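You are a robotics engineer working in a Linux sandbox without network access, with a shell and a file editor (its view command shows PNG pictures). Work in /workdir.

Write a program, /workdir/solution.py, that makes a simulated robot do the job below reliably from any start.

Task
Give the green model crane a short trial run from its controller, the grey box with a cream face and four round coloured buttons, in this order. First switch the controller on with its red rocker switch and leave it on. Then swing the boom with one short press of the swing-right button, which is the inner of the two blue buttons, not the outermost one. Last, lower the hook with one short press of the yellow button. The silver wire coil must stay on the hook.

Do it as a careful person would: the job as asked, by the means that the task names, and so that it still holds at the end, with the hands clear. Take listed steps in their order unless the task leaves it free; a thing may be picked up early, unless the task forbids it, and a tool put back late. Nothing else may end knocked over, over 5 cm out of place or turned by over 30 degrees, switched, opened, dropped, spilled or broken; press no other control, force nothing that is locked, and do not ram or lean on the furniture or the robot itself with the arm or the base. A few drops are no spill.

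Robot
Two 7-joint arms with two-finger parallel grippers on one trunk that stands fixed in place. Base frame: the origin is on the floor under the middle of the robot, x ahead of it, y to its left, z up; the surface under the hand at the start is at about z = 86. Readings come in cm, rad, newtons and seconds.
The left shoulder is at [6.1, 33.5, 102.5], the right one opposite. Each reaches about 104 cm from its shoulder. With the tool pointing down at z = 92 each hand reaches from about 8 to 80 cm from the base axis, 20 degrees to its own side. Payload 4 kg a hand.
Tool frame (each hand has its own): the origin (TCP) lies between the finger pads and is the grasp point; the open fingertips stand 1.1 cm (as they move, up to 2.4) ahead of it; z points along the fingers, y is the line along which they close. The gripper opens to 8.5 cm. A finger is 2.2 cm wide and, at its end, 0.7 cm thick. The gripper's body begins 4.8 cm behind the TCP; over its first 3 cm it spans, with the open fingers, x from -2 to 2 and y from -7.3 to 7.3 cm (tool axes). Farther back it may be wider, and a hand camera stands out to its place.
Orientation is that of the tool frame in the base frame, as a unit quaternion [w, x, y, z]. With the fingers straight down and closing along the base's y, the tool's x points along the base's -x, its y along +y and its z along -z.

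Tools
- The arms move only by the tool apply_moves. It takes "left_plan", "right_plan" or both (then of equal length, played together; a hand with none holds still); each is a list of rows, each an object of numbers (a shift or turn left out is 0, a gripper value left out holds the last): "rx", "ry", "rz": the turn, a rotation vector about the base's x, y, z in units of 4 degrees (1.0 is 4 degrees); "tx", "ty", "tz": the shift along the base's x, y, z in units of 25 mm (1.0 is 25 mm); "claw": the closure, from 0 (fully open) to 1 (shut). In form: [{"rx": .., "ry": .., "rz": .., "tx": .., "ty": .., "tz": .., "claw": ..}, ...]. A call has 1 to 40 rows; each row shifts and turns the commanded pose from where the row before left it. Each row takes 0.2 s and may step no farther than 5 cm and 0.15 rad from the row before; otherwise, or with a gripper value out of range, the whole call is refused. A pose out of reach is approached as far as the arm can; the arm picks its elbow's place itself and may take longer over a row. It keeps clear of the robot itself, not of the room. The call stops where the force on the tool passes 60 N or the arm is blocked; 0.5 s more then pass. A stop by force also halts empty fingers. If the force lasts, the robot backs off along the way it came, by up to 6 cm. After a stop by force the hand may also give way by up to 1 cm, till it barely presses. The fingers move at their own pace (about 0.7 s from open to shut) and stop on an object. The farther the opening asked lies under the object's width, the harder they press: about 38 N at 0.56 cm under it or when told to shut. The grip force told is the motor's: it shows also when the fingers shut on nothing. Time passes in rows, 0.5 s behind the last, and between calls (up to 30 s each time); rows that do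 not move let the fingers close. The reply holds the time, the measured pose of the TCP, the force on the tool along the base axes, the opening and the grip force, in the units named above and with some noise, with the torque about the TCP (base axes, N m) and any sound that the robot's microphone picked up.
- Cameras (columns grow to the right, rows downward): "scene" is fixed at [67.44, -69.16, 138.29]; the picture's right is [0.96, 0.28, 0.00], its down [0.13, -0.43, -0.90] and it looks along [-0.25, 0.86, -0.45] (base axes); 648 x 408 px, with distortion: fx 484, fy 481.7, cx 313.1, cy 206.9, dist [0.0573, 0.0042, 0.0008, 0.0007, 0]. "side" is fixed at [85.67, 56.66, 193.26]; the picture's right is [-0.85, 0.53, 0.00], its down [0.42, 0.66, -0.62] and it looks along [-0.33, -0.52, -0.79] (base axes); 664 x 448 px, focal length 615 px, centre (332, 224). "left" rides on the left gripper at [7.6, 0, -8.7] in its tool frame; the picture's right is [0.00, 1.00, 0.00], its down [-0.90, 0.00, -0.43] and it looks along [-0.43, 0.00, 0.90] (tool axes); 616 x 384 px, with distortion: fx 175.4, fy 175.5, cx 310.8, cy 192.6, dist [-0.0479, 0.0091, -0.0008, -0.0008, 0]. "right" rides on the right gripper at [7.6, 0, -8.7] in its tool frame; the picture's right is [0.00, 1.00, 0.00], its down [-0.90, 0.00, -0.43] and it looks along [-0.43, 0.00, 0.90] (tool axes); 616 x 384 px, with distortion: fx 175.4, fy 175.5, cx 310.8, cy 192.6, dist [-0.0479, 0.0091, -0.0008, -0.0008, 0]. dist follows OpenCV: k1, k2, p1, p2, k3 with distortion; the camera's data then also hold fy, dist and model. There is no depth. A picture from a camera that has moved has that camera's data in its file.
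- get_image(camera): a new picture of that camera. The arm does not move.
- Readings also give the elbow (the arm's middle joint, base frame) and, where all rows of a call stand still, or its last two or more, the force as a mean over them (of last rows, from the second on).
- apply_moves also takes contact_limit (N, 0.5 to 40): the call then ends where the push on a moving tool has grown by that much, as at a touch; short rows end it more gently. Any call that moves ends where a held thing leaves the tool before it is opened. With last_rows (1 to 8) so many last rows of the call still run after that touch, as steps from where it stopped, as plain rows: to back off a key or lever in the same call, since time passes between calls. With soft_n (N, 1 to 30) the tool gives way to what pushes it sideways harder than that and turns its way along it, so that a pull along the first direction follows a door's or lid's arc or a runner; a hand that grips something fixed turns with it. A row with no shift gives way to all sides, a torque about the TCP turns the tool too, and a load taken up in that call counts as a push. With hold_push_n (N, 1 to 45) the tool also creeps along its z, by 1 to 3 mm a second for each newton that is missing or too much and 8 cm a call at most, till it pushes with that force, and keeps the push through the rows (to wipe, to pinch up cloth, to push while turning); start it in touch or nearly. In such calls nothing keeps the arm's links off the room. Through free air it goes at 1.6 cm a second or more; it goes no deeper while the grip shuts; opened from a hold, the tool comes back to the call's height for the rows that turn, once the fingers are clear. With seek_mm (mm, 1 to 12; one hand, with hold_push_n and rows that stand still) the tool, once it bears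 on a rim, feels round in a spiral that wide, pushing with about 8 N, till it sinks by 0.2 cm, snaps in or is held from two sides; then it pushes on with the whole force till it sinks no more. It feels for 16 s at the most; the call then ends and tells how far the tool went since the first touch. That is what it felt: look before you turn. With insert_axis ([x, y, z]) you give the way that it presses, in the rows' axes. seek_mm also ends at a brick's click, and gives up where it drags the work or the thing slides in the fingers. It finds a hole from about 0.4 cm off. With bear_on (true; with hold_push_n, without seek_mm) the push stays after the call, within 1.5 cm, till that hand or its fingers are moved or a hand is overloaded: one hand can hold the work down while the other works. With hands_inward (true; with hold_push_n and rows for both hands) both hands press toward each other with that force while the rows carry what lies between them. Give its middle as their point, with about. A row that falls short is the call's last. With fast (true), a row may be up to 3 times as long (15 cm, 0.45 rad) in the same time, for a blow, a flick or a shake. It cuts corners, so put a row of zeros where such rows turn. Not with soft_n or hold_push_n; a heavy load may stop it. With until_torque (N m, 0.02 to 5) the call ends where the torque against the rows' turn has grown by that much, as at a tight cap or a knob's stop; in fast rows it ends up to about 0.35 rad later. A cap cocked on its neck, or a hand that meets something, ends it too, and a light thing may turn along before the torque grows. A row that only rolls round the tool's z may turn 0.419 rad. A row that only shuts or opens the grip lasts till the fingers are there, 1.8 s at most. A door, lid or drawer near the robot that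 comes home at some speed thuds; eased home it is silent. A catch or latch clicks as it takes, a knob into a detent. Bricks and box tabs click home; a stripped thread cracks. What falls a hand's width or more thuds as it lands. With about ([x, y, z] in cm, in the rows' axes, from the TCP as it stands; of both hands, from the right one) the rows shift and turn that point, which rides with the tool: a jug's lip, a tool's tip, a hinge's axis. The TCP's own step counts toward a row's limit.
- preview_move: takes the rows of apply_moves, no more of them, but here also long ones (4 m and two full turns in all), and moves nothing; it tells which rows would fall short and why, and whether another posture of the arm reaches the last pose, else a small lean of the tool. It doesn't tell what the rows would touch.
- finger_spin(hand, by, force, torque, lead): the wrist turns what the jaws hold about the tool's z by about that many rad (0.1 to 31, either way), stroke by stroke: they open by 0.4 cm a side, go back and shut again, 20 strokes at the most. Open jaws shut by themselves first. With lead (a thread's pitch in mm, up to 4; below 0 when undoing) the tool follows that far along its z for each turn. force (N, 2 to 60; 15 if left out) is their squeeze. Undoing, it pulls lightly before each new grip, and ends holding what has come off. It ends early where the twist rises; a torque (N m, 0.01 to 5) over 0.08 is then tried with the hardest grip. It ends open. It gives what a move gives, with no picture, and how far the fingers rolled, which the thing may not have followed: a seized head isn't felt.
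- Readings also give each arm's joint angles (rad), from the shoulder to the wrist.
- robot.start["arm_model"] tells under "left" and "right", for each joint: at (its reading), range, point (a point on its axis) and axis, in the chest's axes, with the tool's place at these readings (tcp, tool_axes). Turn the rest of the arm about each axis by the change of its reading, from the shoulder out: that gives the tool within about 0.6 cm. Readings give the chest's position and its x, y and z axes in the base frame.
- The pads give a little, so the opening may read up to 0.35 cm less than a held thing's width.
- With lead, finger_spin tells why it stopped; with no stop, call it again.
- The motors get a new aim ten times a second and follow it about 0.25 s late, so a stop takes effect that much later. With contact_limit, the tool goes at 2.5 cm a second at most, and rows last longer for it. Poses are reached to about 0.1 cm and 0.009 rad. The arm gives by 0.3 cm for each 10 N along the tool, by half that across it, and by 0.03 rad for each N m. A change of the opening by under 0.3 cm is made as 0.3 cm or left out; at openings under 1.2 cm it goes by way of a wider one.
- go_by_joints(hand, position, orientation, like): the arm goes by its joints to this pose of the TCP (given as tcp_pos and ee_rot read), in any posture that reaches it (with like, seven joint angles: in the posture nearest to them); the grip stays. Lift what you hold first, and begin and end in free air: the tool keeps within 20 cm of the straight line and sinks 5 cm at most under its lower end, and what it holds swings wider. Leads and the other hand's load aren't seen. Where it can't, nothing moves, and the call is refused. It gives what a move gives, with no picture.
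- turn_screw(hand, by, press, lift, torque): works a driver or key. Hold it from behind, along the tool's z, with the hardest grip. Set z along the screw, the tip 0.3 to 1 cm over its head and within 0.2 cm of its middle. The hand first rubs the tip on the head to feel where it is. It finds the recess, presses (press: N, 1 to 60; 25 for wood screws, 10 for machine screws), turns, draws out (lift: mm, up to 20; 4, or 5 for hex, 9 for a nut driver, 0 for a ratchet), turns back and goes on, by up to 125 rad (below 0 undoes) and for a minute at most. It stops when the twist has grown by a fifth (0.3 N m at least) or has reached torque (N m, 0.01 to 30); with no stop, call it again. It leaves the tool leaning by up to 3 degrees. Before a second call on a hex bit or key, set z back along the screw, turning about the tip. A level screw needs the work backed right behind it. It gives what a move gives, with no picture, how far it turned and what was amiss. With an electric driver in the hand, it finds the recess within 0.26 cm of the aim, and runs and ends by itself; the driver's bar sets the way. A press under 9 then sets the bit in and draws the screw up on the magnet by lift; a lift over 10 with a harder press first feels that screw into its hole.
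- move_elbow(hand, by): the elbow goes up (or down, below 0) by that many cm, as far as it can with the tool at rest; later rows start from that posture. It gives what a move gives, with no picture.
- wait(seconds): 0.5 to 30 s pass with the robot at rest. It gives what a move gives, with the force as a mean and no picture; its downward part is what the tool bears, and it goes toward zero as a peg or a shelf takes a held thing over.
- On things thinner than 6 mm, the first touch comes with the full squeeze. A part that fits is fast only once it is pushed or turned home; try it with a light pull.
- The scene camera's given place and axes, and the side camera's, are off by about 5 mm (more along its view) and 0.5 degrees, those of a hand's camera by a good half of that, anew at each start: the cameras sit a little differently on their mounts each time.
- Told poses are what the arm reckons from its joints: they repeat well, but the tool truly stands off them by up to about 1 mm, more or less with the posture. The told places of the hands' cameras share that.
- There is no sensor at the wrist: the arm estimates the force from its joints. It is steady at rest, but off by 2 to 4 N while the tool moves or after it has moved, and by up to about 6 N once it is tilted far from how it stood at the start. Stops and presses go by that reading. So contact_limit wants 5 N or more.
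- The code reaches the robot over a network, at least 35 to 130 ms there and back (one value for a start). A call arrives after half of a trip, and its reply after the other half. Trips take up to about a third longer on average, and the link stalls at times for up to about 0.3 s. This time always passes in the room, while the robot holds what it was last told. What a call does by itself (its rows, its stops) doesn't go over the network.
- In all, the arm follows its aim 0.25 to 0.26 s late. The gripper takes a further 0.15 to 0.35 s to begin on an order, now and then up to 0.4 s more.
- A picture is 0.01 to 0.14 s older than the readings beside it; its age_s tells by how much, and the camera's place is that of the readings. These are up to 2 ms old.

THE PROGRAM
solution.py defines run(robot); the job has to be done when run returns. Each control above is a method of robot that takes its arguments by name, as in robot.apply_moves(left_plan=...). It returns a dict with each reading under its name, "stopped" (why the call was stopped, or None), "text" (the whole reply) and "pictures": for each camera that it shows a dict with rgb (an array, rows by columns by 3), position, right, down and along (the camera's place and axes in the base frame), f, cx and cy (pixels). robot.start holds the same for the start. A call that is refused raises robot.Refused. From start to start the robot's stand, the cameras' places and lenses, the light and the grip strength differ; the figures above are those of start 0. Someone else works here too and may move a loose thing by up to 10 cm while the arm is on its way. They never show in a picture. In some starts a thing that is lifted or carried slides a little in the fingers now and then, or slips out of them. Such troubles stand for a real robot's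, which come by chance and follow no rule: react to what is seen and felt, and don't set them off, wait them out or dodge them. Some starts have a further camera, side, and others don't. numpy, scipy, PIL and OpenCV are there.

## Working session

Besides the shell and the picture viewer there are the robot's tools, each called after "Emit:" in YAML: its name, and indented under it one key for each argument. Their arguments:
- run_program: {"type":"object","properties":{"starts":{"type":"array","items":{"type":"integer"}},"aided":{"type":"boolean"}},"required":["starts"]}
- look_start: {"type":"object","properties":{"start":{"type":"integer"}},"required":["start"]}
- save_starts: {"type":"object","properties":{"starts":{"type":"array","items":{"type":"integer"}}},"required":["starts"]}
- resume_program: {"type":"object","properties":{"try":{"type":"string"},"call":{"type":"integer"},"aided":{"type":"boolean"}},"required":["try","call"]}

Start 0 reads:
t: 0.0
left_tcp_pos: [34.49, 15.23, 116.42]
left_ee_rot: [0.001, -0.001, 1.0, 0.001]
left_ft_force: [0.0, 0.0, 0.0]
left_wrist_torque: [0.0, 0.0, 0.0]
left_opening: 8.52
left_finger_force: 0.1
left_joint angles: [0.19, 0.07, -0.398, 1.414, 0.03, 1.663, 2.553]
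left_elbow: [8.8, 33.09, 144.5]
right_tcp_pos: [34.82, -14.18, 117.0]
right_ee_rot: [-0.002, -0.002, 1.0, -0.001]
right_ft_force: [0.0, 0.0, 0.0]
right_wrist_torque: [0.0, 0.0, 0.0]
right_opening: 8.52
right_finger_force: 0.1
right_joint angles: [0.583, 0.079, 0.009, 1.381, 0.0, 1.688, 2.573]
right_elbow: [9.1, -31.61, 144.41]
chest position: [0.01, 0.0, 102.51]
chest axes: [[1.0, -0.0002, 0.0], [0.0002, 1.0, 0.0], [0.0, 0.0, 1.0]]
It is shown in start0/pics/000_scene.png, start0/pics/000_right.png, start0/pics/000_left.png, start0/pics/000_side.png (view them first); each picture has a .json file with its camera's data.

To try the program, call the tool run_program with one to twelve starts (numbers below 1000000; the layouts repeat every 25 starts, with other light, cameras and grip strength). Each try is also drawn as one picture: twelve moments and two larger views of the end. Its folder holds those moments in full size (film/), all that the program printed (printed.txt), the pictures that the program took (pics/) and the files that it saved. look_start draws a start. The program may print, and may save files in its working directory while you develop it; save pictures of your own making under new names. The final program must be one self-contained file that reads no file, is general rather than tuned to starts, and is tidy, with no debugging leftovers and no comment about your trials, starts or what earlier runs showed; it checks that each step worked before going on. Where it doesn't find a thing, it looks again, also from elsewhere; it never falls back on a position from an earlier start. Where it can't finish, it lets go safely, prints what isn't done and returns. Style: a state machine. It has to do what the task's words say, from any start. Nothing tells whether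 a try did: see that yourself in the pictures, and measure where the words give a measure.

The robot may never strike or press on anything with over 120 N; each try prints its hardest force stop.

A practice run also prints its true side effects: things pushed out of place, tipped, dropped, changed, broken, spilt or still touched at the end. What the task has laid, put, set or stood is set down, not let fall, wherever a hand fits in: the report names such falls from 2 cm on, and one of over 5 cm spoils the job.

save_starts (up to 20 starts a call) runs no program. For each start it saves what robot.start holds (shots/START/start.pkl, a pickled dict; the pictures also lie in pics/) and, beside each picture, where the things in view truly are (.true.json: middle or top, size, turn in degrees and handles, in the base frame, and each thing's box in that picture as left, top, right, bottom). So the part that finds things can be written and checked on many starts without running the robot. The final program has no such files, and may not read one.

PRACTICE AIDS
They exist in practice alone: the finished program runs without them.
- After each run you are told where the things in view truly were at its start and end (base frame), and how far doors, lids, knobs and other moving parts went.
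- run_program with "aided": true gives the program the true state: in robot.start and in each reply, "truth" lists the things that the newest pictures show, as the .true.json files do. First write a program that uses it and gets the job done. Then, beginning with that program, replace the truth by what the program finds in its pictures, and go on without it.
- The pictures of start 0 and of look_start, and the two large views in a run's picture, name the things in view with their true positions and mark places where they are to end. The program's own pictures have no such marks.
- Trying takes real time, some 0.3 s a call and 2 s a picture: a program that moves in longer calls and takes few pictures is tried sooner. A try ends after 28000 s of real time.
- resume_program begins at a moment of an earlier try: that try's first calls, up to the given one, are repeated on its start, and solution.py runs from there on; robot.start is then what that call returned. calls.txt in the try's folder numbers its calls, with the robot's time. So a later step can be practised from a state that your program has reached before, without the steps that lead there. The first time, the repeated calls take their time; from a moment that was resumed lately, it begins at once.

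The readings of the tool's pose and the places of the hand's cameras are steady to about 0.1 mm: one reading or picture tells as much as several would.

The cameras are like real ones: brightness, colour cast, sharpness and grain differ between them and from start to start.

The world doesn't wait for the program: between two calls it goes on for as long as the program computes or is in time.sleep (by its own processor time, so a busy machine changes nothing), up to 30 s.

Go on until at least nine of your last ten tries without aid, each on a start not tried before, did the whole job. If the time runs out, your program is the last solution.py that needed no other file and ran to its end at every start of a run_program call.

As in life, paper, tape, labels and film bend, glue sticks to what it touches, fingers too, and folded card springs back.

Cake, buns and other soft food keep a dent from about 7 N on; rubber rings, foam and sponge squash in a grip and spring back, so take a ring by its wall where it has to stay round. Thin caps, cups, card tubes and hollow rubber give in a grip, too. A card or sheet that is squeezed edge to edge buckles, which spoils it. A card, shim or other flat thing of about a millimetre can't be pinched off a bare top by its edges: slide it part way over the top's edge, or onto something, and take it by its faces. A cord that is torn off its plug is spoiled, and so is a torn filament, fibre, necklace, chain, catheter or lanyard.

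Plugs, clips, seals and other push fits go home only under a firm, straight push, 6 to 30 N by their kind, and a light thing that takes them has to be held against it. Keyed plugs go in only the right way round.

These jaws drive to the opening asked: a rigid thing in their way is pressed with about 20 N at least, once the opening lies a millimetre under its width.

```bash
cd /workdir; ls -laR . | head -50; cat start0/pics/*.json; python3 -c "import cv2, numpy, scipy; print(cv2.__version__, numpy.__version__, scipy.__version__)"; nproc
```

```text
.:
total 16
drwxr-xr-x  4 agent agent 4096 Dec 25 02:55 .
drwxr-xr-x 22 root  root  4096 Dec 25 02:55 ..
drwxr-xr-x  2 agent agent 4096 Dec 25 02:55 pics
drwxr-xr-x  3 agent agent 4096 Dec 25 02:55 start0

./pics:
total 8
drwxr-xr-x 2 agent agent 4096 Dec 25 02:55 .
drwxr-xr-x 4 agent agent 4096 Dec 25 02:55 ..

./start0:
total 12
drwxr-xr-x 3 agent agent 4096 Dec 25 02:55 .
drwxr-xr-x 4 agent agent 4096 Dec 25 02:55 ..
drwxr-xr-x 2 agent agent 4096 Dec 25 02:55 pics

./start0/pics:
total 1560
drwxr-xr-x 2 agent agent   4096 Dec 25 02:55 .
drwxr-xr-x 3 agent agent   4096 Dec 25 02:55 ..
-rw-r--r-- 1 agent agent    273 Jan  1  1970 000_left.json
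-rw-r--r-- 1 agent agent 358940 Jan  1  1970 000_left.png
-rw-r--r-- 1 agent agent    275 Jan  1  1970 000_right.json
-rw-r--r-- 1 agent agent 330153 Jan  1  1970 000_right.png
-rw-r--r-- 1 agent agent    271 Jan  1  1970 000_scene.json
-rw-r--r-- 1 agent agent 408997 Jan  1  1970 000_scene.png
-rw-r--r-- 1 agent agent    195 Jan  1  1970 000_side.json
-rw-r--r-- 1 agent agent 467001 Jan  1  1970 000_side.png
{"position": [26.71, 15.12, 125.08], "right": [-0.0017, 1.0, 0.0009], "down": [0.9018, 0.0012, 0.4322], "along": [0.4322, 0.0015, -0.9018], "f": 175.4, "cx": 310.8, "cy": 192.6, "fy": 175.5, "dist": [-0.0479, 0.0091, -0.0008, -0.0008, 0], "model": "radial", "age_s": 0.033}{"position": [27.33, -14.15, 125.69], "right": [-0.0041, 1.0, -0.0031], "down": [0.9036, 0.005, 0.4282], "along": [0.4283, -0.0011, -0.9036], "f": 175.4, "cx": 310.8, "cy": 192.6, "fy": 175.5, "dist": [-0.0479, 0.0091, -0.0008, -0.0008, 0], "model": "radial", "age_s": 0.034}{"position": [67.44, -69.16, 138.29], "right": [0.9593, 0.2824, 0.0], "down": [0.1257, -0.427, -0.8955], "along": [-0.2529, 0.859, -0.4451], "f": 484.0, "cx": 313.1, "cy": 206.9, "fy": 481.7, "dist": [0.0573, 0.0042, 0.0008, 0.0007, 0], "model": "radial", "age_s": 0.029}{"position": [85.67, 56.66, 193.26], "right": [-0.8453, 0.5343, 0.0], "down": [0.4196, 0.664, -0.6189], "along": [-0.3306, -0.5232, -0.7855], "f": 615.4, "cx": 332.0, "cy": 224.0, "age_s": 0.038}4.12.0 2.3.5 1.16.1
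2
```

View /workdir/start0/pics/000_scene.png

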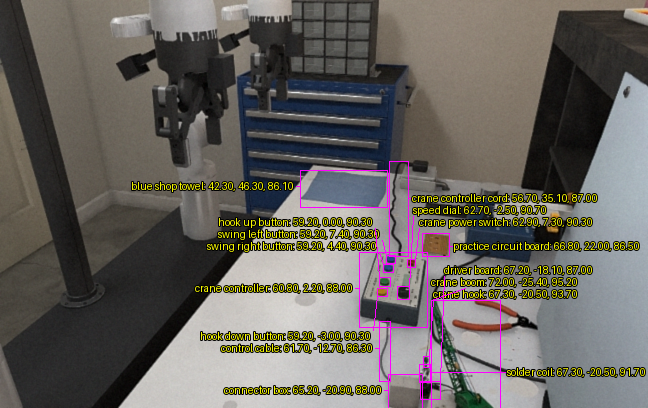

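View /workdir/start0/pics/000_right.png

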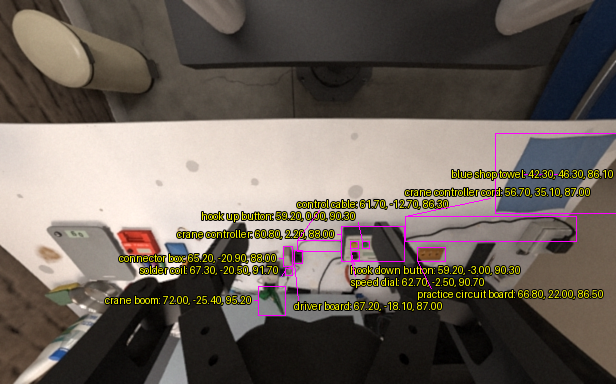

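View /workdir/start0/pics/000_left.png

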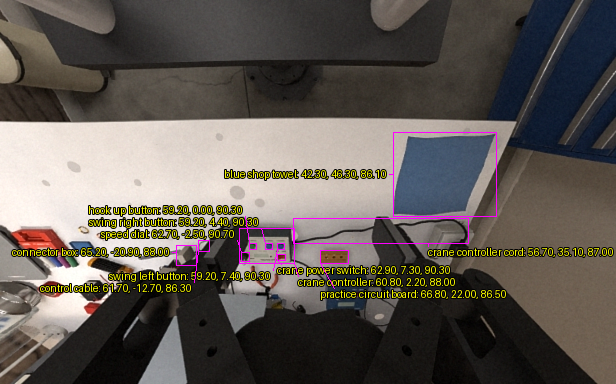

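View /workdir/start0/pics/000_side.png

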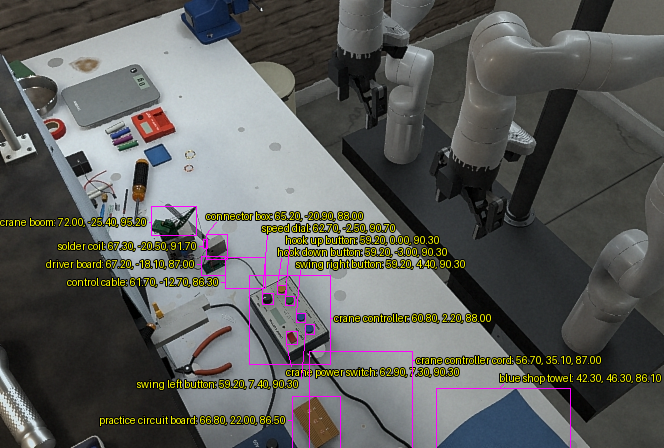

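Emit:
save_starts:
  starts: [0,1,2,3,4,5,6,7,8,9,10,11,12]

```text
shots/0: start.pkl, pics/000_scene.true.json, pics/000_right.true.json, pics/000_left.true.json, pics/000_side.true.json
shots/1: start.pkl, pics/000_scene.true.json, pics/000_right.true.json, pics/000_left.true.json, pics/000_side.true.json
shots/2: start.pkl, pics/000_scene.true.json, pics/000_right.true.json, pics/000_left.true.json, pics/000_side.true.json
shots/3: start.pkl, pics/000_scene.true.json, pics/000_right.true.json, pics/000_left.true.json, pics/000_side.true.json
shots/4: start.pkl, pics/000_scene.true.json, pics/000_right.true.json, pics/000_left.true.json, pics/000_side.true.json
shots/5: start.pkl, pics/000_scene.true.json, pics/000_right.true.json, pics/000_left.true.json, pics/000_side.true.json
shots/6: start.pkl, pics/000_scene.true.json, pics/000_right.true.json, pics/000_left.true.json, pics/000_side.true.json
shots/7: start.pkl, pics/000_scene.true.json, pics/000_right.true.json, pics/000_left.true.json, pics/000_side.true.json
shots/8: start.pkl, pics/000_scene.true.json, pics/000_right.true.json, pics/000_left.true.json, pics/000_side.true.json
shots/9: start.pkl, pics/000_scene.true.json, pics/000_right.true.json, pics/000_left.true.json, pics/000_side.true.json
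shots/10: start.pkl, pics/000_scene.true.json, pics/000_right.true.json, pics/000_left.true.json, pics/000_side.true.json
shots/11: start.pkl, pics/000_scene.true.json, pics/000_right.true.json, pics/000_left.true.json, pics/000_side.true.json
shots/12: start.pkl, pics/000_scene.true.json, pics/000_right.true.json, pics/000_left.true.json, pics/000_side.true.json
```

```bash
cd /workdir; ls -la shots/0 shots/0/pics; cat shots/0/pics/000_scene.true.json; python3 -c "
import pickle
d=pickle.load(open('shots/0/start.pkl','rb'))
for k,v in d.items():
    if k=='pictures':
        for c,p in v.items(): print(c,{a:(b if a!='rgb' else b.shape) for a,b in p.items()})
    else: print(k,':',v)
"
```

```text
shots/0:
total 3052
drwxr-xr-x  3 agent agent    4096 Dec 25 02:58 .
drwxr-xr-x 15 agent agent    4096 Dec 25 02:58 ..
drwxr-xr-x  2 agent agent    4096 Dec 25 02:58 pics
-rw-r--r--  1 agent agent 3110191 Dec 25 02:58 start.pkl

shots/0/pics:
total 1552
drwxr-xr-x 2 agent agent   4096 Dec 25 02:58 .
drwxr-xr-x 3 agent agent   4096 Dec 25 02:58 ..
-rw-r--r-- 1 agent agent    273 Jan  1  1970 000_left.json
-rw-r--r-- 1 agent agent 363538 Jan  1  1970 000_left.png
-rw-r--r-- 1 agent agent   3137 Jan  1  1970 000_left.true.json
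-rw-r--r-- 1 agent agent    275 Jan  1  1970 000_right.json
-rw-r--r-- 1 agent agent 325013 Jan  1  1970 000_right.png
-rw-r--r-- 1 agent agent   3166 Jan  1  1970 000_right.true.json
-rw-r--r-- 1 agent agent    271 Jan  1  1970 000_scene.json
-rw-r--r-- 1 agent agent 398531 Jan  1  1970 000_scene.png
-rw-r--r-- 1 agent agent   3282 Jan  1  1970 000_scene.true.json
-rw-r--r-- 1 agent agent    195 Jan  1  1970 000_side.json
-rw-r--r-- 1 agent agent 452611 Jan  1  1970 000_side.png
-rw-r--r-- 1 agent agent   3253 Jan  1  1970 000_side.true.json
{"time_s": 0.0, "things": [{"name": "crane power switch", "centre": [62.9, 7.3, 90.3], "handles": [[62.9, 7.3, 90.6]], "moves": "turns", "axis": [1.0, 0.0, 0.0], "pivot": [62.9, 7.2, 90.0], "now": -12.0, "shut_open": [-12.0, 12.0], "box": [407, 259, 415, 267]}, {"name": "swing right button", "centre": [59.2, 4.4, 90.3], "handles": [[59.2, 4.4, 90.6]], "moves": "slides", "axis": [0.0, 0.0, -1.0], "now": -0.0, "shut_open": [0.0, 0.3], "box": [383, 264, 393, 272]}, {"name": "hook down button", "centre": [59.2, -3.0, 90.3], "handles": [[59.2, -3.0, 90.6]], "moves": "slides", "axis": [0.0, 0.0, -1.0], "now": -0.0, "shut_open": [0.0, 0.3], "box": [377, 288, 387, 296]}, {"name": "solder coil", "centre": [67.3, -20.5, 91.7], "size": [2.0, 0.3, 2.5], "yaw": -118.0, "tilt": 0, "foot_top_z": [90.4, 93.0], "box": [419, 364, 430, 382]}, {"name": "swing left button", "centre": [59.2, 7.4, 90.3], "handles": [[59.2, 7.4, 90.6]], "moves": "slides", "axis": [0.0, 0.0, -1.0], "now": -0.0, "shut_open": [0.0, 0.3], "box": [386, 255, 395, 263]}, {"name": "hook up button", "centre": [59.2, 0.0, 90.3], "handles": [[59.2, 0.0, 90.6]], "moves": "slides", "axis": [0.0, 0.0, -1.0], "now": -0.0, "shut_open": [0.0, 0.3], "box": [379, 277, 390, 286]}, {"name": "speed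 dial", "centre": [62.7, -2.5, 90.7], "handles": [[62.7, -2.5, 91.1]], "moves": "turns", "axis": [0.0, 0.0, -1.0], "pivot": [62.7, -2.5, 90.0], "now": -0.0, "shut_open": [-60.0, 60.0], "box": [397, 286, 409, 299]}, {"name": "crane hook", "centre": [67.3, -20.5, 93.7], "moves": "turns", "axis": [0.47, 0.88, 0.0], "pivot": [67.3, -20.5, 94.3], "now": -0.0, "shut_open": [-100.0, 100.0], "box": [423, 356, 429, 367]}, {"name": "crane controller", "centre": [60.8, 2.2, 88.0], "size": [16.2, 9.4, 4.0], "yaw": -90.0, "tilt": 0, "foot_top_z": [86.0, 90.0], "box": [359, 252, 427, 327]}, {"name": "control cable", "centre": [61.7, -12.7, 86.3], "corners": [[65.1, -18.1, 86.3], [60.8, -5.6, 87.0], [60.8, -5.6, 87.0], [62.9, -17.6, 86.2]], "top_z": 87.0, "box": [379, 321, 390, 381]}, {"name": "crane controller cord", "centre": [56.7, 35.1, 87.0], "corners": [[60.8, 9.9, 87.2], [57.3, 54.0, 91.4], [54.1, 54.4, 88.1], [60.8, 9.9, 87.2]], "top_z": 92.0, "box": [389, 161, 408, 256]}, {"name": "connector box", "centre": [65.2, -20.9, 88.0], "size": [2.0, 4.0, 4.0], "yaw": -85.0, "tilt": 0, "foot_top_z": [86.0, 90.0], "box": [388, 374, 422, 412]}, {"name": "blue shop towel", "centre": [42.3, 46.3, 86.1], "corners": [[52.3, 37.0, 86.1], [51.5, 56.7, 86.2], [31.6, 56.0, 86.2], [32.4, 36.2, 86.1]], "top_z": 86.2, "own_corners": [[31.6, 56.0, 86.2], [32.4, 36.2, 86.1], [52.3, 37.0, 86.1], [51.5, 56.7, 86.2]], "lies_open": 1.0, "box": [300, 170, 387, 207]}, {"name": "practice circuit board", "centre": [66.8, 22.0, 86.5], "size": [8.0, 5.0, 1.0], "yaw": -90.0, "tilt": 0, "foot_top_z": [86.0, 87.0], "box": [422, 233, 449, 256]}, {"name": "crane boom", "centre": [72.0, -25.4, 95.2], "handles": [[68.6, -21.8, 186.3]], "moves": "turns", "axis": [0.0, 0.0, 1.0], "pivot": [72.6, -26.0, 93.6], "now": -0.0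, "shut_open": [0.0, 360.0], "box": [431, 300, 500, 418]}, {"name": "driver board", "centre": [67.2, -18.1, 87.0], "size": [2.7, 4.8, 1.9], "yaw": -90.0, "tilt": 0, "foot_top_z": [86.0, 87.9], "box": [420, 381, 440, 399]}]}stopped : None
text : t: 0.0
left_tcp_pos: [34.49, 15.23, 116.42]
left_ee_rot: [0.001, -0.001, 1.0, 0.001]
left_ft_force: [0.0, 0.0, 0.0]
left_wrist_torque: [0.0, 0.0, 0.0]
left_opening: 8.52
left_finger_force: 0.1
left_joint angles: [0.19, 0.07, -0.398, 1.414, 0.03, 1.663, 2.553]
left_elbow: [8.8, 33.09, 144.5]
right_tcp_pos: [34.82, -14.18, 117.0]
right_ee_rot: [-0.002, -0.002, 1.0, -0.001]
right_ft_force: [0.0, 0.0, 0.0]
right_wrist_torque: [0.0, 0.0, 0.0]
right_opening: 8.52
right_finger_force: 0.1
right_joint angles: [0.583, 0.079, 0.009, 1.381, 0.0, 1.688, 2.573]
right_elbow: [9.1, -31.61, 144.41]
chest position: [0.01, 0.0, 102.51]
chest axes: [[1.0, -0.0002, 0.0], [0.0002, 1.0, 0.0], [0.0, 0.0, 1.0]]
t : 0.0
left_tcp_pos : [34.49, 15.23, 116.42]
left_ee_rot : [0.001, -0.001, 1.0, 0.001]
left_ft_force : [0.0, 0.0, 0.0]
left_wrist_torque : [0.0, 0.0, 0.0]
left_opening : 8.52
left_finger_force : 0.1
left_joint angles : [0.19, 0.07, -0.398, 1.414, 0.03, 1.663, 2.553]
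left_elbow : [8.8, 33.09, 144.5]
right_tcp_pos : [34.82, -14.18, 117.0]
right_ee_rot : [-0.002, -0.002, 1.0, -0.001]
right_ft_force : [0.0, 0.0, 0.0]
right_wrist_torque : [0.0, 0.0, 0.0]
right_opening : 8.52
right_finger_force : 0.1
right_joint angles : [0.583, 0.079, 0.009, 1.381, 0.0, 1.688, 2.573]
right_elbow : [9.1, -31.61, 144.41]
chest position : [0.01, 0.0, 102.51]
chest axes : [[1.0, -0.0002, 0.0], [0.0002, 1.0, 0.0], [0.0, 0.0, 1.0]]
scene {'position': array([ 67.44, -69.16, 138.29]), 'right': array([0.9593, 0.2824, 0.    ]), 'down': array([ 0.1257, -0.427 , -0.8955]), 'along': array([-0.2529,  0.859 , -0.4451]), 'f': 484.0, 'cx': 313.1, 'cy': 206.9, 'fy': 481.7, 'dist': array([0.0573, 0.0042, 0.0008, 0.0007, 0.    ]), 'model': 'radial', 'age_s': 0.029, 'rgb': (408, 648, 3)}
right {'position': array([ 27.33, -14.15, 125.69]), 'right': array([-0.0041,  1.    , -0.0031]), 'down': array([0.9036, 0.005 , 0.4282]), 'along': array([ 0.4283, -0.0011, -0.9036]), 'f': 175.4, 'cx': 310.8, 'cy': 192.6, 'fy': 175.5, 'dist': array([-0.0479,  0.0091, -0.0008, -0.0008,  0.    ]), 'model': 'radial', 'age_s': 0.034, 'rgb': (384, 616, 3)}
left {'position': array([ 26.71,  15.12, 125.08]), 'right': array([-1.7e-03,  1.0e+00,  9.0e-04]), 'down': array([0.9018, 0.0012, 0.4322]), 'along': array([ 0.4322,  0.0015, -0.9018]), 'f': 175.4, 'cx': 310.8, 'cy': 192.6, 'fy': 175.5, 'dist': array([-0.0479,  0.0091, -0.0008, -0.0008,  0.    ]), 'model': 'radial', 'age_s': 0.033, 'rgb': (384, 616, 3)}
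side {'position': array([ 85.67,  56.66, 193.26]), 'right': array([-0.8453,  0.5343,  0.    ]), 'down': array([ 0.4196,  0.664 , -0.6189]), 'along': array([-0.3306, -0.5232, -0.7855]), 'f': 615.4, 'cx': 332.0, 'cy': 224.0, 'age_s': 0.038, 'rgb': (448, 664, 3)}
arm_model : {'left': {'at': [0.19111, 0.06964, -0.39881, 1.41441, 0.02932, 1.66278, 2.55307], 'range': [[-3.05433, 3.05433], [-2.19911, 2.19911], [-3.05433, 3.05433], [0.03491, 2.53073], [-3.05433, 3.05433], [-2.04204, 2.04204], [-3.05433, 3.05433]], 'point': [[6.0, 33.0, -12.84], [6.1, 33.53, 0.0], [7.66, 33.88, 20.99], [8.75, 33.07, 41.99], [25.68, 21.05, 43.92], [34.46, 15.2, 44.9], [34.47, 15.21, 28.15]], 'axis': [[0.0, 0.0, -1.0], [0.1899, 0.9818, 0.0], [0.0684, -0.0132, 0.9976], [0.5553, 0.8312, -0.0271], [0.8294, -0.5511, 0.0919], [0.5533, 0.833, 0.0022], [0.0013, 0.0018, -1.0]], 'slides': [False, False, False, False, False, False, False], 'tcp': [34.49, 15.24, 13.95], 'tool_axes': [[-1.0, -0.0021, -0.0013], [-0.0021, 1.0, 0.0018], [0.0013, 0.0018, -1.0]]}, 'right': {'at': [0.58259, 0.07871, 0.0089, 1.37968, -0.00052, 1.68704, 2.57192], 'range': [[-3.05433, 3.05433], [-2.19911, 2.19911], [-3.05433, 3.05433], [0.03491, 2.53073], [-3.05433, 3.05433], [-2.04204, 2.04204], [-3.05433, 3.05433]], 'point': [[6.0, -33.0, -12.84], [6.3, -33.45, 0.0], [8.03, -33.07, 20.97], [9.06, -31.63, 41.95], [26.11, -19.85, 44.28], [34.94, -14.12, 45.47], [34.88, -14.14, 28.72]], 'axis': [[0.0, 0.0, 1.0], [-0.5502, 0.835, 0.0], [-0.0657, -0.0433, -0.9969], [-0.5428, 0.8399, -0.0007], [-0.8345, -0.5394, -0.1121], [-0.5428, 0.8399, -0.0002], [0.0031, 0.0022, 1.0]], 'slides': [False, False, False, False, False, False, False], 'tcp': [34.84, -14.17, 14.52], 'tool_axes': [[-1.0, -0.0042, 0.0032], [-0.0042, 1.0, -0.0022], [-0.0031, -0.0022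, -1.0]]}}
```

```bash
cd /workdir; cat > show.py <<'E'
import pickle, json, glob, sys, numpy as np, cv2
def truth(s):
    T={}
    for f in glob.glob(f'shots/{s}/pics/*.true.json'):
        for t in json.load(open(f))['things']: T.setdefault(t['name'],t)
    return T
if __name__=='__main__':
  for s in range(13):
    d=pickle.load(open(f'shots/{s}/start.pkl','rb')); T=truth(s)
    print('==',s,list(d['pictures']),d['left_tcp_pos'],d['right_tcp_pos'],d['chest position'],d['pictures']['scene']['position'],d['pictures']['left']['f'],d['pictures']['left']['rgb'].shape)
    for n,t in T.items():
        print('   ',n,{k:v for k,v in t.items() if k in('centre','size','yaw','axis','pivot','now','shut_open')})
E
python3 show.py | cut -c1-200 | head -150
```

```text
== 0 ['scene', 'right', 'left', 'side'] [34.49, 15.23, 116.42] [34.82, -14.18, 117.0] [0.01, 0.0, 102.51] [ 67.44 -69.16 138.29] 175.4 (384, 616, 3)
    crane power switch {'centre': [62.9, 7.3, 90.3], 'axis': [1.0, 0.0, 0.0], 'pivot': [62.9, 7.2, 90.0], 'now': -12.0, 'shut_open': [-12.0, 12.0]}
    swing right button {'centre': [59.2, 4.4, 90.3], 'axis': [0.0, 0.0, -1.0], 'now': -0.0, 'shut_open': [0.0, 0.3]}
    hook down button {'centre': [59.2, -3.0, 90.3], 'axis': [0.0, 0.0, -1.0], 'now': -0.0, 'shut_open': [0.0, 0.3]}
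    solder coil {'centre': [67.3, -20.5, 91.7], 'size': [2.0, 0.3, 2.5], 'yaw': -118.0}
    swing left button {'centre': [59.2, 7.4, 90.3], 'axis': [0.0, 0.0, -1.0], 'now': -0.0, 'shut_open': [0.0, 0.3]}
    hook up button {'centre': [59.2, 0.0, 90.3], 'axis': [0.0, 0.0, -1.0], 'now': -0.0, 'shut_open': [0.0, 0.3]}
    speed dial {'centre': [62.7, -2.5, 90.7], 'axis': [0.0, 0.0, -1.0], 'pivot': [62.7, -2.5, 90.0], 'now': -0.0, 'shut_open': [-60.0, 60.0]}
    crane hook {'centre': [67.3, -20.5, 93.7], 'axis': [0.47, 0.88, 0.0], 'pivot': [67.3, -20.5, 94.3], 'now': -0.0, 'shut_open': [-100.0, 100.0]}
    crane controller {'centre': [60.8, 2.2, 88.0], 'size': [16.2, 9.4, 4.0], 'yaw': -90.0}
    control cable {'centre': [61.7, -12.7, 86.3]}
    crane controller cord {'centre': [56.7, 35.1, 87.0]}
    connector box {'centre': [65.2, -20.9, 88.0], 'size': [2.0, 4.0, 4.0], 'yaw': -85.0}
    blue shop towel {'centre': [42.3, 46.3, 86.1]}
    practice circuit board {'centre': [66.8, 22.0, 86.5], 'size': [8.0, 5.0, 1.0], 'yaw': -90.0}
    crane boom {'centre': [72.0, -25.4, 95.2], 'axis': [0.0, 0.0, 1.0], 'pivot': [72.6, -26.0, 93.6], 'now': -0.0, 'shut_open': [0.0, 360.0]}
    driver board {'centre': [67.2, -18.1, 87.0], 'size': [2.7, 4.8, 1.9], 'yaw': -90.0}
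== 1 ['scene', 'right', 'left', 'side'] [35.58, 12.21, 119.83] [34.99, -13.82, 117.07] [-0.0, -0.0, 102.48] [ 10.62 -64.95 133.4 ] 175.4 (384, 616, 3)
    crane power switch {'centre': [62.9, 2.3, 90.3], 'axis': [1.0, 0.0, 0.0], 'pivot': [62.9, 2.2, 90.0], 'now': -12.0, 'shut_open': [-12.0, 12.0]}
    swing right button {'centre': [59.2, -0.6, 90.3], 'axis': [0.0, 0.0, -1.0], 'now': -0.0, 'shut_open': [0.0, 0.3]}
    hook down button {'centre': [59.2, -8.0, 90.3], 'axis': [0.0, 0.0, -1.0], 'now': -0.0, 'shut_open': [0.0, 0.3]}
    solder coil {'centre': [67.3, -25.5, 91.7], 'size': [2.0, 0.3, 2.5], 'yaw': -118.0}
    hook up button {'centre': [59.2, -5.0, 90.3], 'axis': [0.0, 0.0, -1.0], 'now': -0.0, 'shut_open': [0.0, 0.3]}
    speed dial {'centre': [62.7, -7.5, 90.7], 'axis': [0.0, 0.0, -1.0], 'pivot': [62.7, -7.5, 90.0], 'now': -0.0, 'shut_open': [-60.0, 60.0]}
    swing left button {'centre': [59.2, 2.4, 90.3], 'axis': [0.0, 0.0, -1.0], 'now': -0.0, 'shut_open': [0.0, 0.3]}
    hoist line {'centre': [67.3, -25.5, 96.3], 'axis': [0.0, 0.0, -1.0], 'now': 0.0, 'shut_open': [-4.4, 6.9]}
    crane controller {'centre': [60.8, -2.8, 88.0], 'size': [16.2, 9.4, 4.0], 'yaw': -90.0}
    control cable {'centre': [61.7, -17.7, 86.3]}
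    crane hook {'centre': [67.3, -25.5, 93.7], 'axis': [0.47, 0.88, 0.0], 'pivot': [67.3, -25.5, 94.3], 'now': -0.0, 'shut_open': [-100.0, 100.0]}
    crane controller cord {'centre': [56.7, 30.1, 87.0]}
    connector box {'centre': [65.2, -25.9, 88.0], 'size': [2.0, 4.0, 4.0], 'yaw': -85.0}
== 2 ['scene', 'right', 'left', 'side'] [39.17, 24.06, 117.17] [43.62, -14.37, 113.31] [0.0, 0.01, 102.47] [ 86.85  67.59 133.39] 175.4 (384, 616, 3)
    crane power switch {'centre': [67.9, 7.3, 90.3], 'axis': [1.0, 0.0, 0.0], 'pivot': [67.9, 7.2, 90.0], 'now': -12.0, 'shut_open': [-12.0, 12.0]}
    swing right button {'centre': [64.2, 4.4, 90.3], 'axis': [0.0, 0.0, -1.0], 'now': -0.0, 'shut_open': [0.0, 0.3]}
    hook down button {'centre': [64.2, -3.0, 90.3], 'axis': [0.0, 0.0, -1.0], 'now': -0.0, 'shut_open': [0.0, 0.3]}
    solder coil {'centre': [72.3, -20.5, 91.7], 'size': [2.0, 0.3, 2.5], 'yaw': -118.0}
    hook up button {'centre': [64.2, 0.0, 90.3], 'axis': [0.0, 0.0, -1.0], 'now': -0.0, 'shut_open': [0.0, 0.3]}
    speed dial {'centre': [67.7, -2.5, 90.7], 'axis': [0.0, 0.0, -1.0], 'pivot': [67.7, -2.5, 90.0], 'now': -0.0, 'shut_open': [-60.0, 60.0]}
    crane hook {'centre': [72.3, -20.5, 93.7], 'axis': [0.47, 0.88, 0.0], 'pivot': [72.3, -20.5, 94.3], 'now': -0.0, 'shut_open': [-100.0, 100.0]}
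    control cable {'centre': [66.7, -12.7, 86.3]}
    connector box {'centre': [70.2, -20.9, 88.0], 'size': [2.0, 4.0, 4.0], 'yaw': -85.0}
    crane controller {'centre': [65.8, 2.2, 88.0], 'size': [16.2, 9.4, 4.0], 'yaw': -90.0}
    swing left button {'centre': [64.2, 7.4, 90.3], 'axis': [0.0, 0.0, -1.0], 'now': -0.0, 'shut_open': [0.0, 0.3]}
    blue shop towel {'centre': [47.3, 46.3, 86.1]}
    crane controller cord {'centre': [61.7, 35.1, 87.0]}
    driver board {'centre': [72.2, -18.1, 87.0], 'size': [2.7, 4.8, 1.9], 'yaw': -90.0}
    crane boom {'centre': [77.0, -25.4, 95.2], 'axis': [0.0, 0.0, 1.0], 'pivot': [77.6, -26.0, 93.6], 'now': -0.0, 'shut_open': [0.0, 360.0]}
    dark red supply wire {'centre': [74.9, -20.6, 88.7]}
== 3 ['scene', 'right', 'left', 'side'] [43.17, 15.79, 113.36] [33.69, -16.8, 118.45] [-0.0, -0.01, 102.47] [  95.53 -107.05  131.9 ] 175.4 (384, 616, 3)
    crane power switch {'centre': [67.9, 2.3, 90.3], 'axis': [1.0, 0.0, 0.0], 'pivot': [67.9, 2.2, 90.0], 'now': -12.0, 'shut_open': [-12.0, 12.0]}
    swing right button {'centre': [64.2, -0.6, 90.3], 'axis': [0.0, 0.0, -1.0], 'now': -0.0, 'shut_open': [0.0, 0.3]}
    hook down button {'centre': [64.2, -8.0, 90.3], 'axis': [0.0, 0.0, -1.0], 'now': -0.0, 'shut_open': [0.0, 0.3]}
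    solder coil {'centre': [72.3, -25.5, 91.7], 'size': [2.0, 0.3, 2.5], 'yaw': -118.0}
    swing left button {'centre': [64.2, 2.4, 90.3], 'axis': [0.0, 0.0, -1.0], 'now': -0.0, 'shut_open': [0.0, 0.3]}
    crane controller cord {'centre': [61.7, 30.1, 87.0]}
    hook up button {'centre': [64.2, -5.0, 90.3], 'axis': [0.0, 0.0, -1.0], 'now': -0.0, 'shut_open': [0.0, 0.3]}
    blue shop towel {'centre': [47.3, 41.3, 86.1]}
    crane controller {'centre': [65.8, -2.8, 88.0], 'size': [16.2, 9.4, 4.0], 'yaw': -90.0}
    practice circuit board {'centre': [71.8, 17.0, 86.5], 'size': [8.0, 5.0, 1.0], 'yaw': -90.0}
    speed dial {'centre': [67.7, -7.5, 90.7], 'axis': [0.0, 0.0, -1.0], 'pivot': [67.7, -7.5, 90.0], 'now': -0.0, 'shut_open': [-60.0, 60.0]}
    heat dial {'centre': [80.9, 18.5, 92.9], 'axis': [0.0, 0.0, -1.0], 'pivot': [80.9, 18.5, 92.2], 'now': -60.0, 'shut_open': [-60.0, 60.0]}
    soldering station switch {'centre': [80.9, 24.0, 92.5], 'axis': [1.0, 0.0, 0.0], 'pivot': [80.9, 23.9, 92.2], 'now': -12.0, 'shut_open': [-12.0, 12.0]}
== 4 ['scene', 'right', 'left', 'side'] [39.96, 22.76, 113.33] [36.07, -10.76, 116.61] [0.02, 0.01, 102.48] [ 18.82 -62.51 137.77] 175.4 (384, 616, 3)
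    crane power switch {'centre': [62.9, 7.3, 90.3], 'axis': [1.0, 0.0, 0.0], 'pivot': [62.9, 7.2, 90.0], 'now': -12.0, 'shut_open': [-12.0, 12.0]}
    swing right button {'centre': [59.2, 4.4, 90.3], 'axis': [0.0, 0.0, -1.0], 'now': -0.0, 'shut_open': [0.0, 0.3]}
    hook down button {'centre': [59.2, -3.0, 90.3], 'axis': [0.0, 0.0, -1.0], 'now': -0.0, 'shut_open': [0.0, 0.3]}
    solder coil {'centre': [67.3, -20.5, 91.7], 'size': [2.0, 0.3, 2.5], 'yaw': -118.0}
    crane controller cord {'centre': [56.7, 35.1, 87.0]}
    swing left button {'centre': [59.2, 7.4, 90.3], 'axis': [0.0, 0.0, -1.0], 'now': -0.0, 'shut_open': [0.0, 0.3]}
    blue shop towel {'centre': [42.3, 46.3, 86.1]}
    hook up button {'centre': [59.2, 0.0, 90.3], 'axis': [0.0, 0.0, -1.0], 'now': -0.0, 'shut_open': [0.0, 0.3]}
    practice circuit board {'centre': [66.8, 22.0, 86.5], 'size': [8.0, 5.0, 1.0], 'yaw': -90.0}
    speed dial {'centre': [62.7, -2.5, 90.7], 'axis': [0.0, 0.0, -1.0], 'pivot': [62.7, -2.5, 90.0], 'now': -0.0, 'shut_open': [-60.0, 60.0]}
    hoist line {'centre': [67.3, -20.5, 96.3], 'axis': [0.0, 0.0, -1.0], 'now': 0.0, 'shut_open': [-4.4, 6.9]}
    crane controller {'centre': [60.8, 2.2, 88.0], 'size': [16.2, 9.4, 4.0], 'yaw': -90.0}
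    control cable {'centre': [61.7, -12.7, 86.3]}
    crane hook {'centre': [67.3, -20.5, 93.7], 'axis': [0.47, 0.88, 0.0], 'pivot': [67.3, -20.5, 94.3], 'now': -0.0, 'shut_open': [-100.0, 100.0]}
    heat dial {'centre': [75.9, 23.5, 92.9], 'axis': [0.0, 0.0, -1.0], 'pivot': [75.9, 23.5, 92.2], 'now': -60.0, 'shut_open': [-60.0, 60.0]}
    soldering station switch {'centre': [75.9, 29.0, 92.5], 'axis': [1.0, 0.0, 0.0], 'pivot': [75.9, 28.9, 92.2], 'now': -12.0, 'shut_open': [-12.0, 12.0]}
== 5 ['scene', 'right', 'left', 'side'] [35.89, 11.47, 115.67] [40.76, -21.29, 117.17] [-0.02, 0.01, 102.47] [ -8.29  83.   125.25] 175.4 (384, 616, 3)
    crane power switch {'centre': [62.9, 2.3, 90.3], 'axis': [1.0, 0.0, 0.0], 'pivot': [62.9, 2.2, 90.0], 'now': -12.0, 'shut_open': [-12.0, 12.0]}
    swing right button {'centre': [59.2, -0.6, 90.3], 'axis': [0.0, 0.0, -1.0], 'now': -0.0, 'shut_open': [0.0, 0.3]}
    hook down button {'centre': [59.2, -8.0, 90.3], 'axis': [0.0, 0.0, -1.0], 'now': -0.0, 'shut_open': [0.0, 0.3]}
    solder coil {'centre': [67.3, -25.5, 91.7], 'size': [2.0, 0.3, 2.5], 'yaw': -118.0}
    swing left button {'centre': [59.2, 2.4, 90.3], 'axis': [0.0, 0.0, -1.0], 'now': -0.0, 'shut_open': [0.0, 0.3]}
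    hook up button {'centre': [59.2, -5.0, 90.3], 'axis': [0.0, 0.0, -1.0], 'now': -0.0, 'shut_open': [0.0, 0.3]}
    speed dial {'centre': [62.7, -7.5, 90.7], 'axis': [0.0, 0.0, -1.0], 'pivot': [62.7, -7.5, 90.0], 'now': -0.0, 'shut_open': [-60.0, 60.0]}
    control cable {'centre': [61.7, -17.7, 86.3]}
    connector box {'centre': [65.2, -25.9, 88.0], 'size': [2.0, 4.0, 4.0], 'yaw': -85.0}
    crane boom {'centre': [72.0, -30.4, 95.2], 'axis': [0.0, 0.0, 1.0], 'pivot': [72.6, -31.0, 93.6], 'now': -0.0, 'shut_open': [0.0, 360.0]}
    crane controller {'centre': [60.8, -2.8, 88.0], 'size': [16.2, 9.4, 4.0], 'yaw': -90.0}
    crane controller cord {'centre': [56.7, 30.1, 87.0]}
    driver board {'centre': [67.2, -23.1, 87.0], 'size': [2.7, 4.8, 1.9], 'yaw': -90.0}
    dark red supply wire {'centre': [69.9, -25.7, 88.7]}
    servo lead {'centre': [71.4, -25.3, 89.3]}
    model crane {'centre': [71.4, -32.0, 89.8], 'size': [12.5, 7.0, 7.6], 'yaw': -90.0}
== 6 ['scene', 'right', 'left', 'side'] [32.91, 18.33, 118.37] [44.43, -11.79, 113.35] [0.01, -0.01, 102.48] [ 86.48  64.76 128.82] 175.4 (384, 616, 3)
    crane power switch {'centre': [67.9, 7.3, 90.3], 'axis': [1.0, 0.0, 0.0], 'pivot': [67.9, 7.2, 90.0], 'now': -12.0, 'shut_open': [-12.0, 12.0]}
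    swing right button {'centre': [64.2, 4.4, 90.3], 'axis': [0.0, 0.0, -1.0], 'now': -0.0, 'shut_open': [0.0, 0.3]}
    hook down button {'centre': [64.2, -3.0, 90.3], 'axis': [0.0, 0.0, -1.0], 'now': -0.0, 'shut_open': [0.0, 0.3]}
    solder coil {'centre': [72.3, -20.5, 91.7], 'size': [2.0, 0.3, 2.5], 'yaw': -118.0}
    hook up button {'centre': [64.2, 0.0, 90.3], 'axis': [0.0, 0.0, -1.0], 'now': -0.0, 'shut_open': [0.0, 0.3]}
    speed dial {'centre': [67.7, -2.5, 90.7], 'axis': [0.0, 0.0, -1.0], 'pivot': [67.7, -2.5, 90.0], 'now': -0.0, 'shut_open': [-60.0, 60.0]}
    control cable {'centre': [66.7, -12.7, 86.3]}
    crane hook {'centre': [72.3, -20.5, 93.7], 'axis': [0.47, 0.88, 0.0], 'pivot': [72.3, -20.5, 94.3], 'now': -0.0, 'shut_open': [-100.0, 100.0]}
    crane controller {'centre': [65.8, 2.2, 88.0], 'size': [16.2, 9.4, 4.0], 'yaw': -90.0}
    swing left button {'centre': [64.2, 7.4, 90.3], 'axis': [0.0, 0.0, -1.0], 'now': -0.0, 'shut_open': [0.0, 0.3]}
    connector box {'centre': [70.2, -20.9, 88.0], 'size': [2.0, 4.0, 4.0], 'yaw': -85.0}
    driver board {'centre': [72.2, -18.1, 87.0], 'size': [2.7, 4.8, 1.9], 'yaw': -90.0}
    crane boom {'centre': [77.0, -25.4, 95.2], 'axis': [0.0, 0.0, 1.0], 'pivot': [77.6, -26.0, 93.6], 'now': -0.0, 'shut_open': [0.0, 360.0]}
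    dark red supply wire {'centre': [74.9, -20.7, 88.7]}
    servo lead {'centre': [76.4, -20.3, 89.3]}
    paper clip {'centre': [75.2, -5.2, 86.0], 'size': [3.2, 0.9, 0.1], 'yaw': -61.0}
== 7 ['scene', 'right', 'left', 'side'] [34.02, 16.07, 119.0] [41.78, -19.22, 113.31] [-0.0, -0.01, 102.48] [ 74.26 -78.18 124.58] 175.4 (384, 616, 3)
    crane power switch {'centre': [67.9, 2.3, 90.3], 'axis': [1.0, 0.0, 0.0], 'pivot': [67.9, 2.2, 90.0], 'now': -12.0, 'shut_open': [-12.0, 12.0]}
    swing right button {'centre': [64.2, -0.6, 90.3], 'axis': [0.0, 0.0, -1.0], 'now': -0.0, 'shut_open': [0.0, 0.3]}
    hook down button {'centre': [64.2, -8.0, 90.3], 'axis': [0.0, 0.0, -1.0], 'now': -0.0, 'shut_open': [0.0, 0.3]}
    solder coil {'centre': [72.3, -25.5, 91.7], 'size': [2.0, 0.3, 2.5], 'yaw': -118.0}
    hook up button {'centre': [64.2, -5.0, 90.3], 'axis': [0.0, 0.0, -1.0], 'now': -0.0, 'shut_open': [0.0, 0.3]}
    hoist line {'centre': [72.3, -25.5, 96.3], 'axis': [0.0, 0.0, -1.0], 'now': 0.0, 'shut_open': [-4.4, 6.9]}
    speed dial {'centre': [67.7, -7.5, 90.7], 'axis': [0.0, 0.0, -1.0], 'pivot': [67.7, -7.5, 90.0], 'now': -0.0, 'shut_open': [-60.0, 60.0]}
    control cable {'centre': [66.7, -17.7, 86.3]}
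    crane hook {'centre': [72.3, -25.5, 93.7], 'axis': [0.47, 0.88, 0.0], 'pivot': [72.3, -25.5, 94.3], 'now': -0.0, 'shut_open': [-100.0, 100.0]}
    crane controller {'centre': [65.8, -2.8, 88.0], 'size': [16.2, 9.4, 4.0], 'yaw': -90.0}
    connector box {'centre': [70.2, -25.9, 88.0], 'size': [2.0, 4.0, 4.0], 'yaw': -85.0}
    swing left button {'centre': [64.2, 2.4, 90.3], 'axis': [0.0, 0.0, -1.0], 'now': -0.0, 'shut_open': [0.0, 0.3]}
    driver board {'centre': [72.2, -23.1, 87.0], 'size': [2.7, 4.8, 1.9], 'yaw': -90.0}
    crane boom {'centre': [77.0, -30.4, 95.2], 'axis': [0.0, 0.0, 1.0], 'pivot': [77.6, -31.0, 93.6], 'now': -0.0, 'shut_open': [0.0, 360.0]}
    servo lead {'centre': [76.4, -25.3, 89.3]}
    model crane {'centre': [76.4, -32.0, 89.8], 'size': [12.5, 7.0, 7.6], 'yaw': -90.0}
== 8 ['scene', 'right', 'left', 'side'] [38.86, 24.68, 113.32] [35.35, -12.88, 117.65] [0.0, -0.0, 102.48] [ 14.24 -63.99 126.53] 175.4 (384, 616, 3)
    crane power switch {'centre': [62.9, 7.3, 90.3], 'axis': [1.0, 0.0, 0.0], 'pivot': [62.9, 7.2, 90.0], 'now': -12.0, 'shut_open': [-12.0, 12.0]}
    swing right button {'centre': [59.2, 4.4, 90.3], 'axis': [0.0, 0.0, -1.0], 'now': -0.0, 'shut_open': [0.0, 0.3]}
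    hook down button {'centre': [59.2, -3.0, 90.3], 'axis': [0.0, 0.0, -1.0], 'now': -0.0, 'shut_open': [0.0, 0.3]}
    solder coil {'centre': [67.3, -20.5, 91.7], 'size': [2.0, 0.3, 2.5], 'yaw': -118.0}
    crane controller cord {'centre': [56.7, 35.1, 87.0]}
    blue shop towel {'centre': [42.3, 46.3, 86.1]}
    swing left button {'centre': [59.2, 7.4, 90.3], 'axis': [0.0, 0.0, -1.0], 'now': -0.0, 'shut_open': [0.0, 0.3]}
    hook up button {'centre': [59.2, 0.0, 90.3], 'axis': [0.0, 0.0, -1.0], 'now': -0.0, 'shut_open': [0.0, 0.3]}
    practice circuit board {'centre': [66.8, 22.0, 86.5], 'size': [8.0, 5.0, 1.0], 'yaw': -90.0}
    hoist line {'centre': [67.3, -20.5, 96.3], 'axis': [0.0, 0.0, -1.0], 'now': 0.0, 'shut_open': [-4.4, 6.9]}
    speed dial {'centre': [62.7, -2.5, 90.7], 'axis': [0.0, 0.0, -1.0], 'pivot': [62.7, -2.5, 90.0], 'now': -0.0, 'shut_open': [-60.0, 60.0]}
    crane controller {'centre': [60.8, 2.2, 88.0], 'size': [16.2, 9.4, 4.0], 'yaw': -90.0}
    crane hook {'centre': [67.3, -20.5, 93.7], 'axis': [0.47, 0.88, 0.0], 'pivot': [67.3, -20.5, 94.3], 'now': -0.0, 'shut_open': [-100.0, 100.0]}
    control cable {'centre': [61.7, -12.7, 86.3]}
    heat dial {'centre': [75.9, 23.5, 92.9], 'axis': [0.0, 0.0, -1.0], 'pivot': [75.9, 23.5, 92.2], 'now': -60.0, 'shut_open': [-60.0, 60.0]}
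    crane controller plug {'centre': [60.3, 54.0, 90.3], 'size': [3.6, 4.0, 4.3], 'yaw': -90.0}
== 9 ['scene', 'right', 'left', 'side'] [35.27, 13.06, 119.12] [43.33, -15.44, 113.35] [-0.0, 0.01, 102.47] [ 46.63 -79.18 127.66] 175.4 (384, 616, 3)
    crane power switch {'centre': [62.9, 2.3, 90.3], 'axis': [1.0, 0.0, 0.0], 'pivot': [62.9, 2.2, 90.0], 'now': -12.0, 'shut_open': [-12.0, 12.0]}
    swing right button {'centre': [59.2, -0.6, 90.3], 'axis': [0.0, 0.0, -1.0], 'now': -0.0, 'shut_open': [0.0, 0.3]}
```

```bash
cd /workdir; mkdir -p v; python3 -c "
import pickle,numpy as np,cv2
for cam in ['scene','left','side']:
    ims=[]
    for s in range(12):
        d=pickle.load(open(f'shots/{s}/start.pkl','rb'))
        im=cv2.resize(d['pictures'][cam]['rgb'],(640,400))[:,:,::-1].copy()
        cv2.putText(im,str(s),(5,25),0,1,(0,255,255),2)
        ims.append(im)
    cv2.imwrite(f'v/{cam}.png',np.vstack([np.hstack(ims[i:i+3]) for i in range(0,12,3)]))
"
```

```text
(no output)
```

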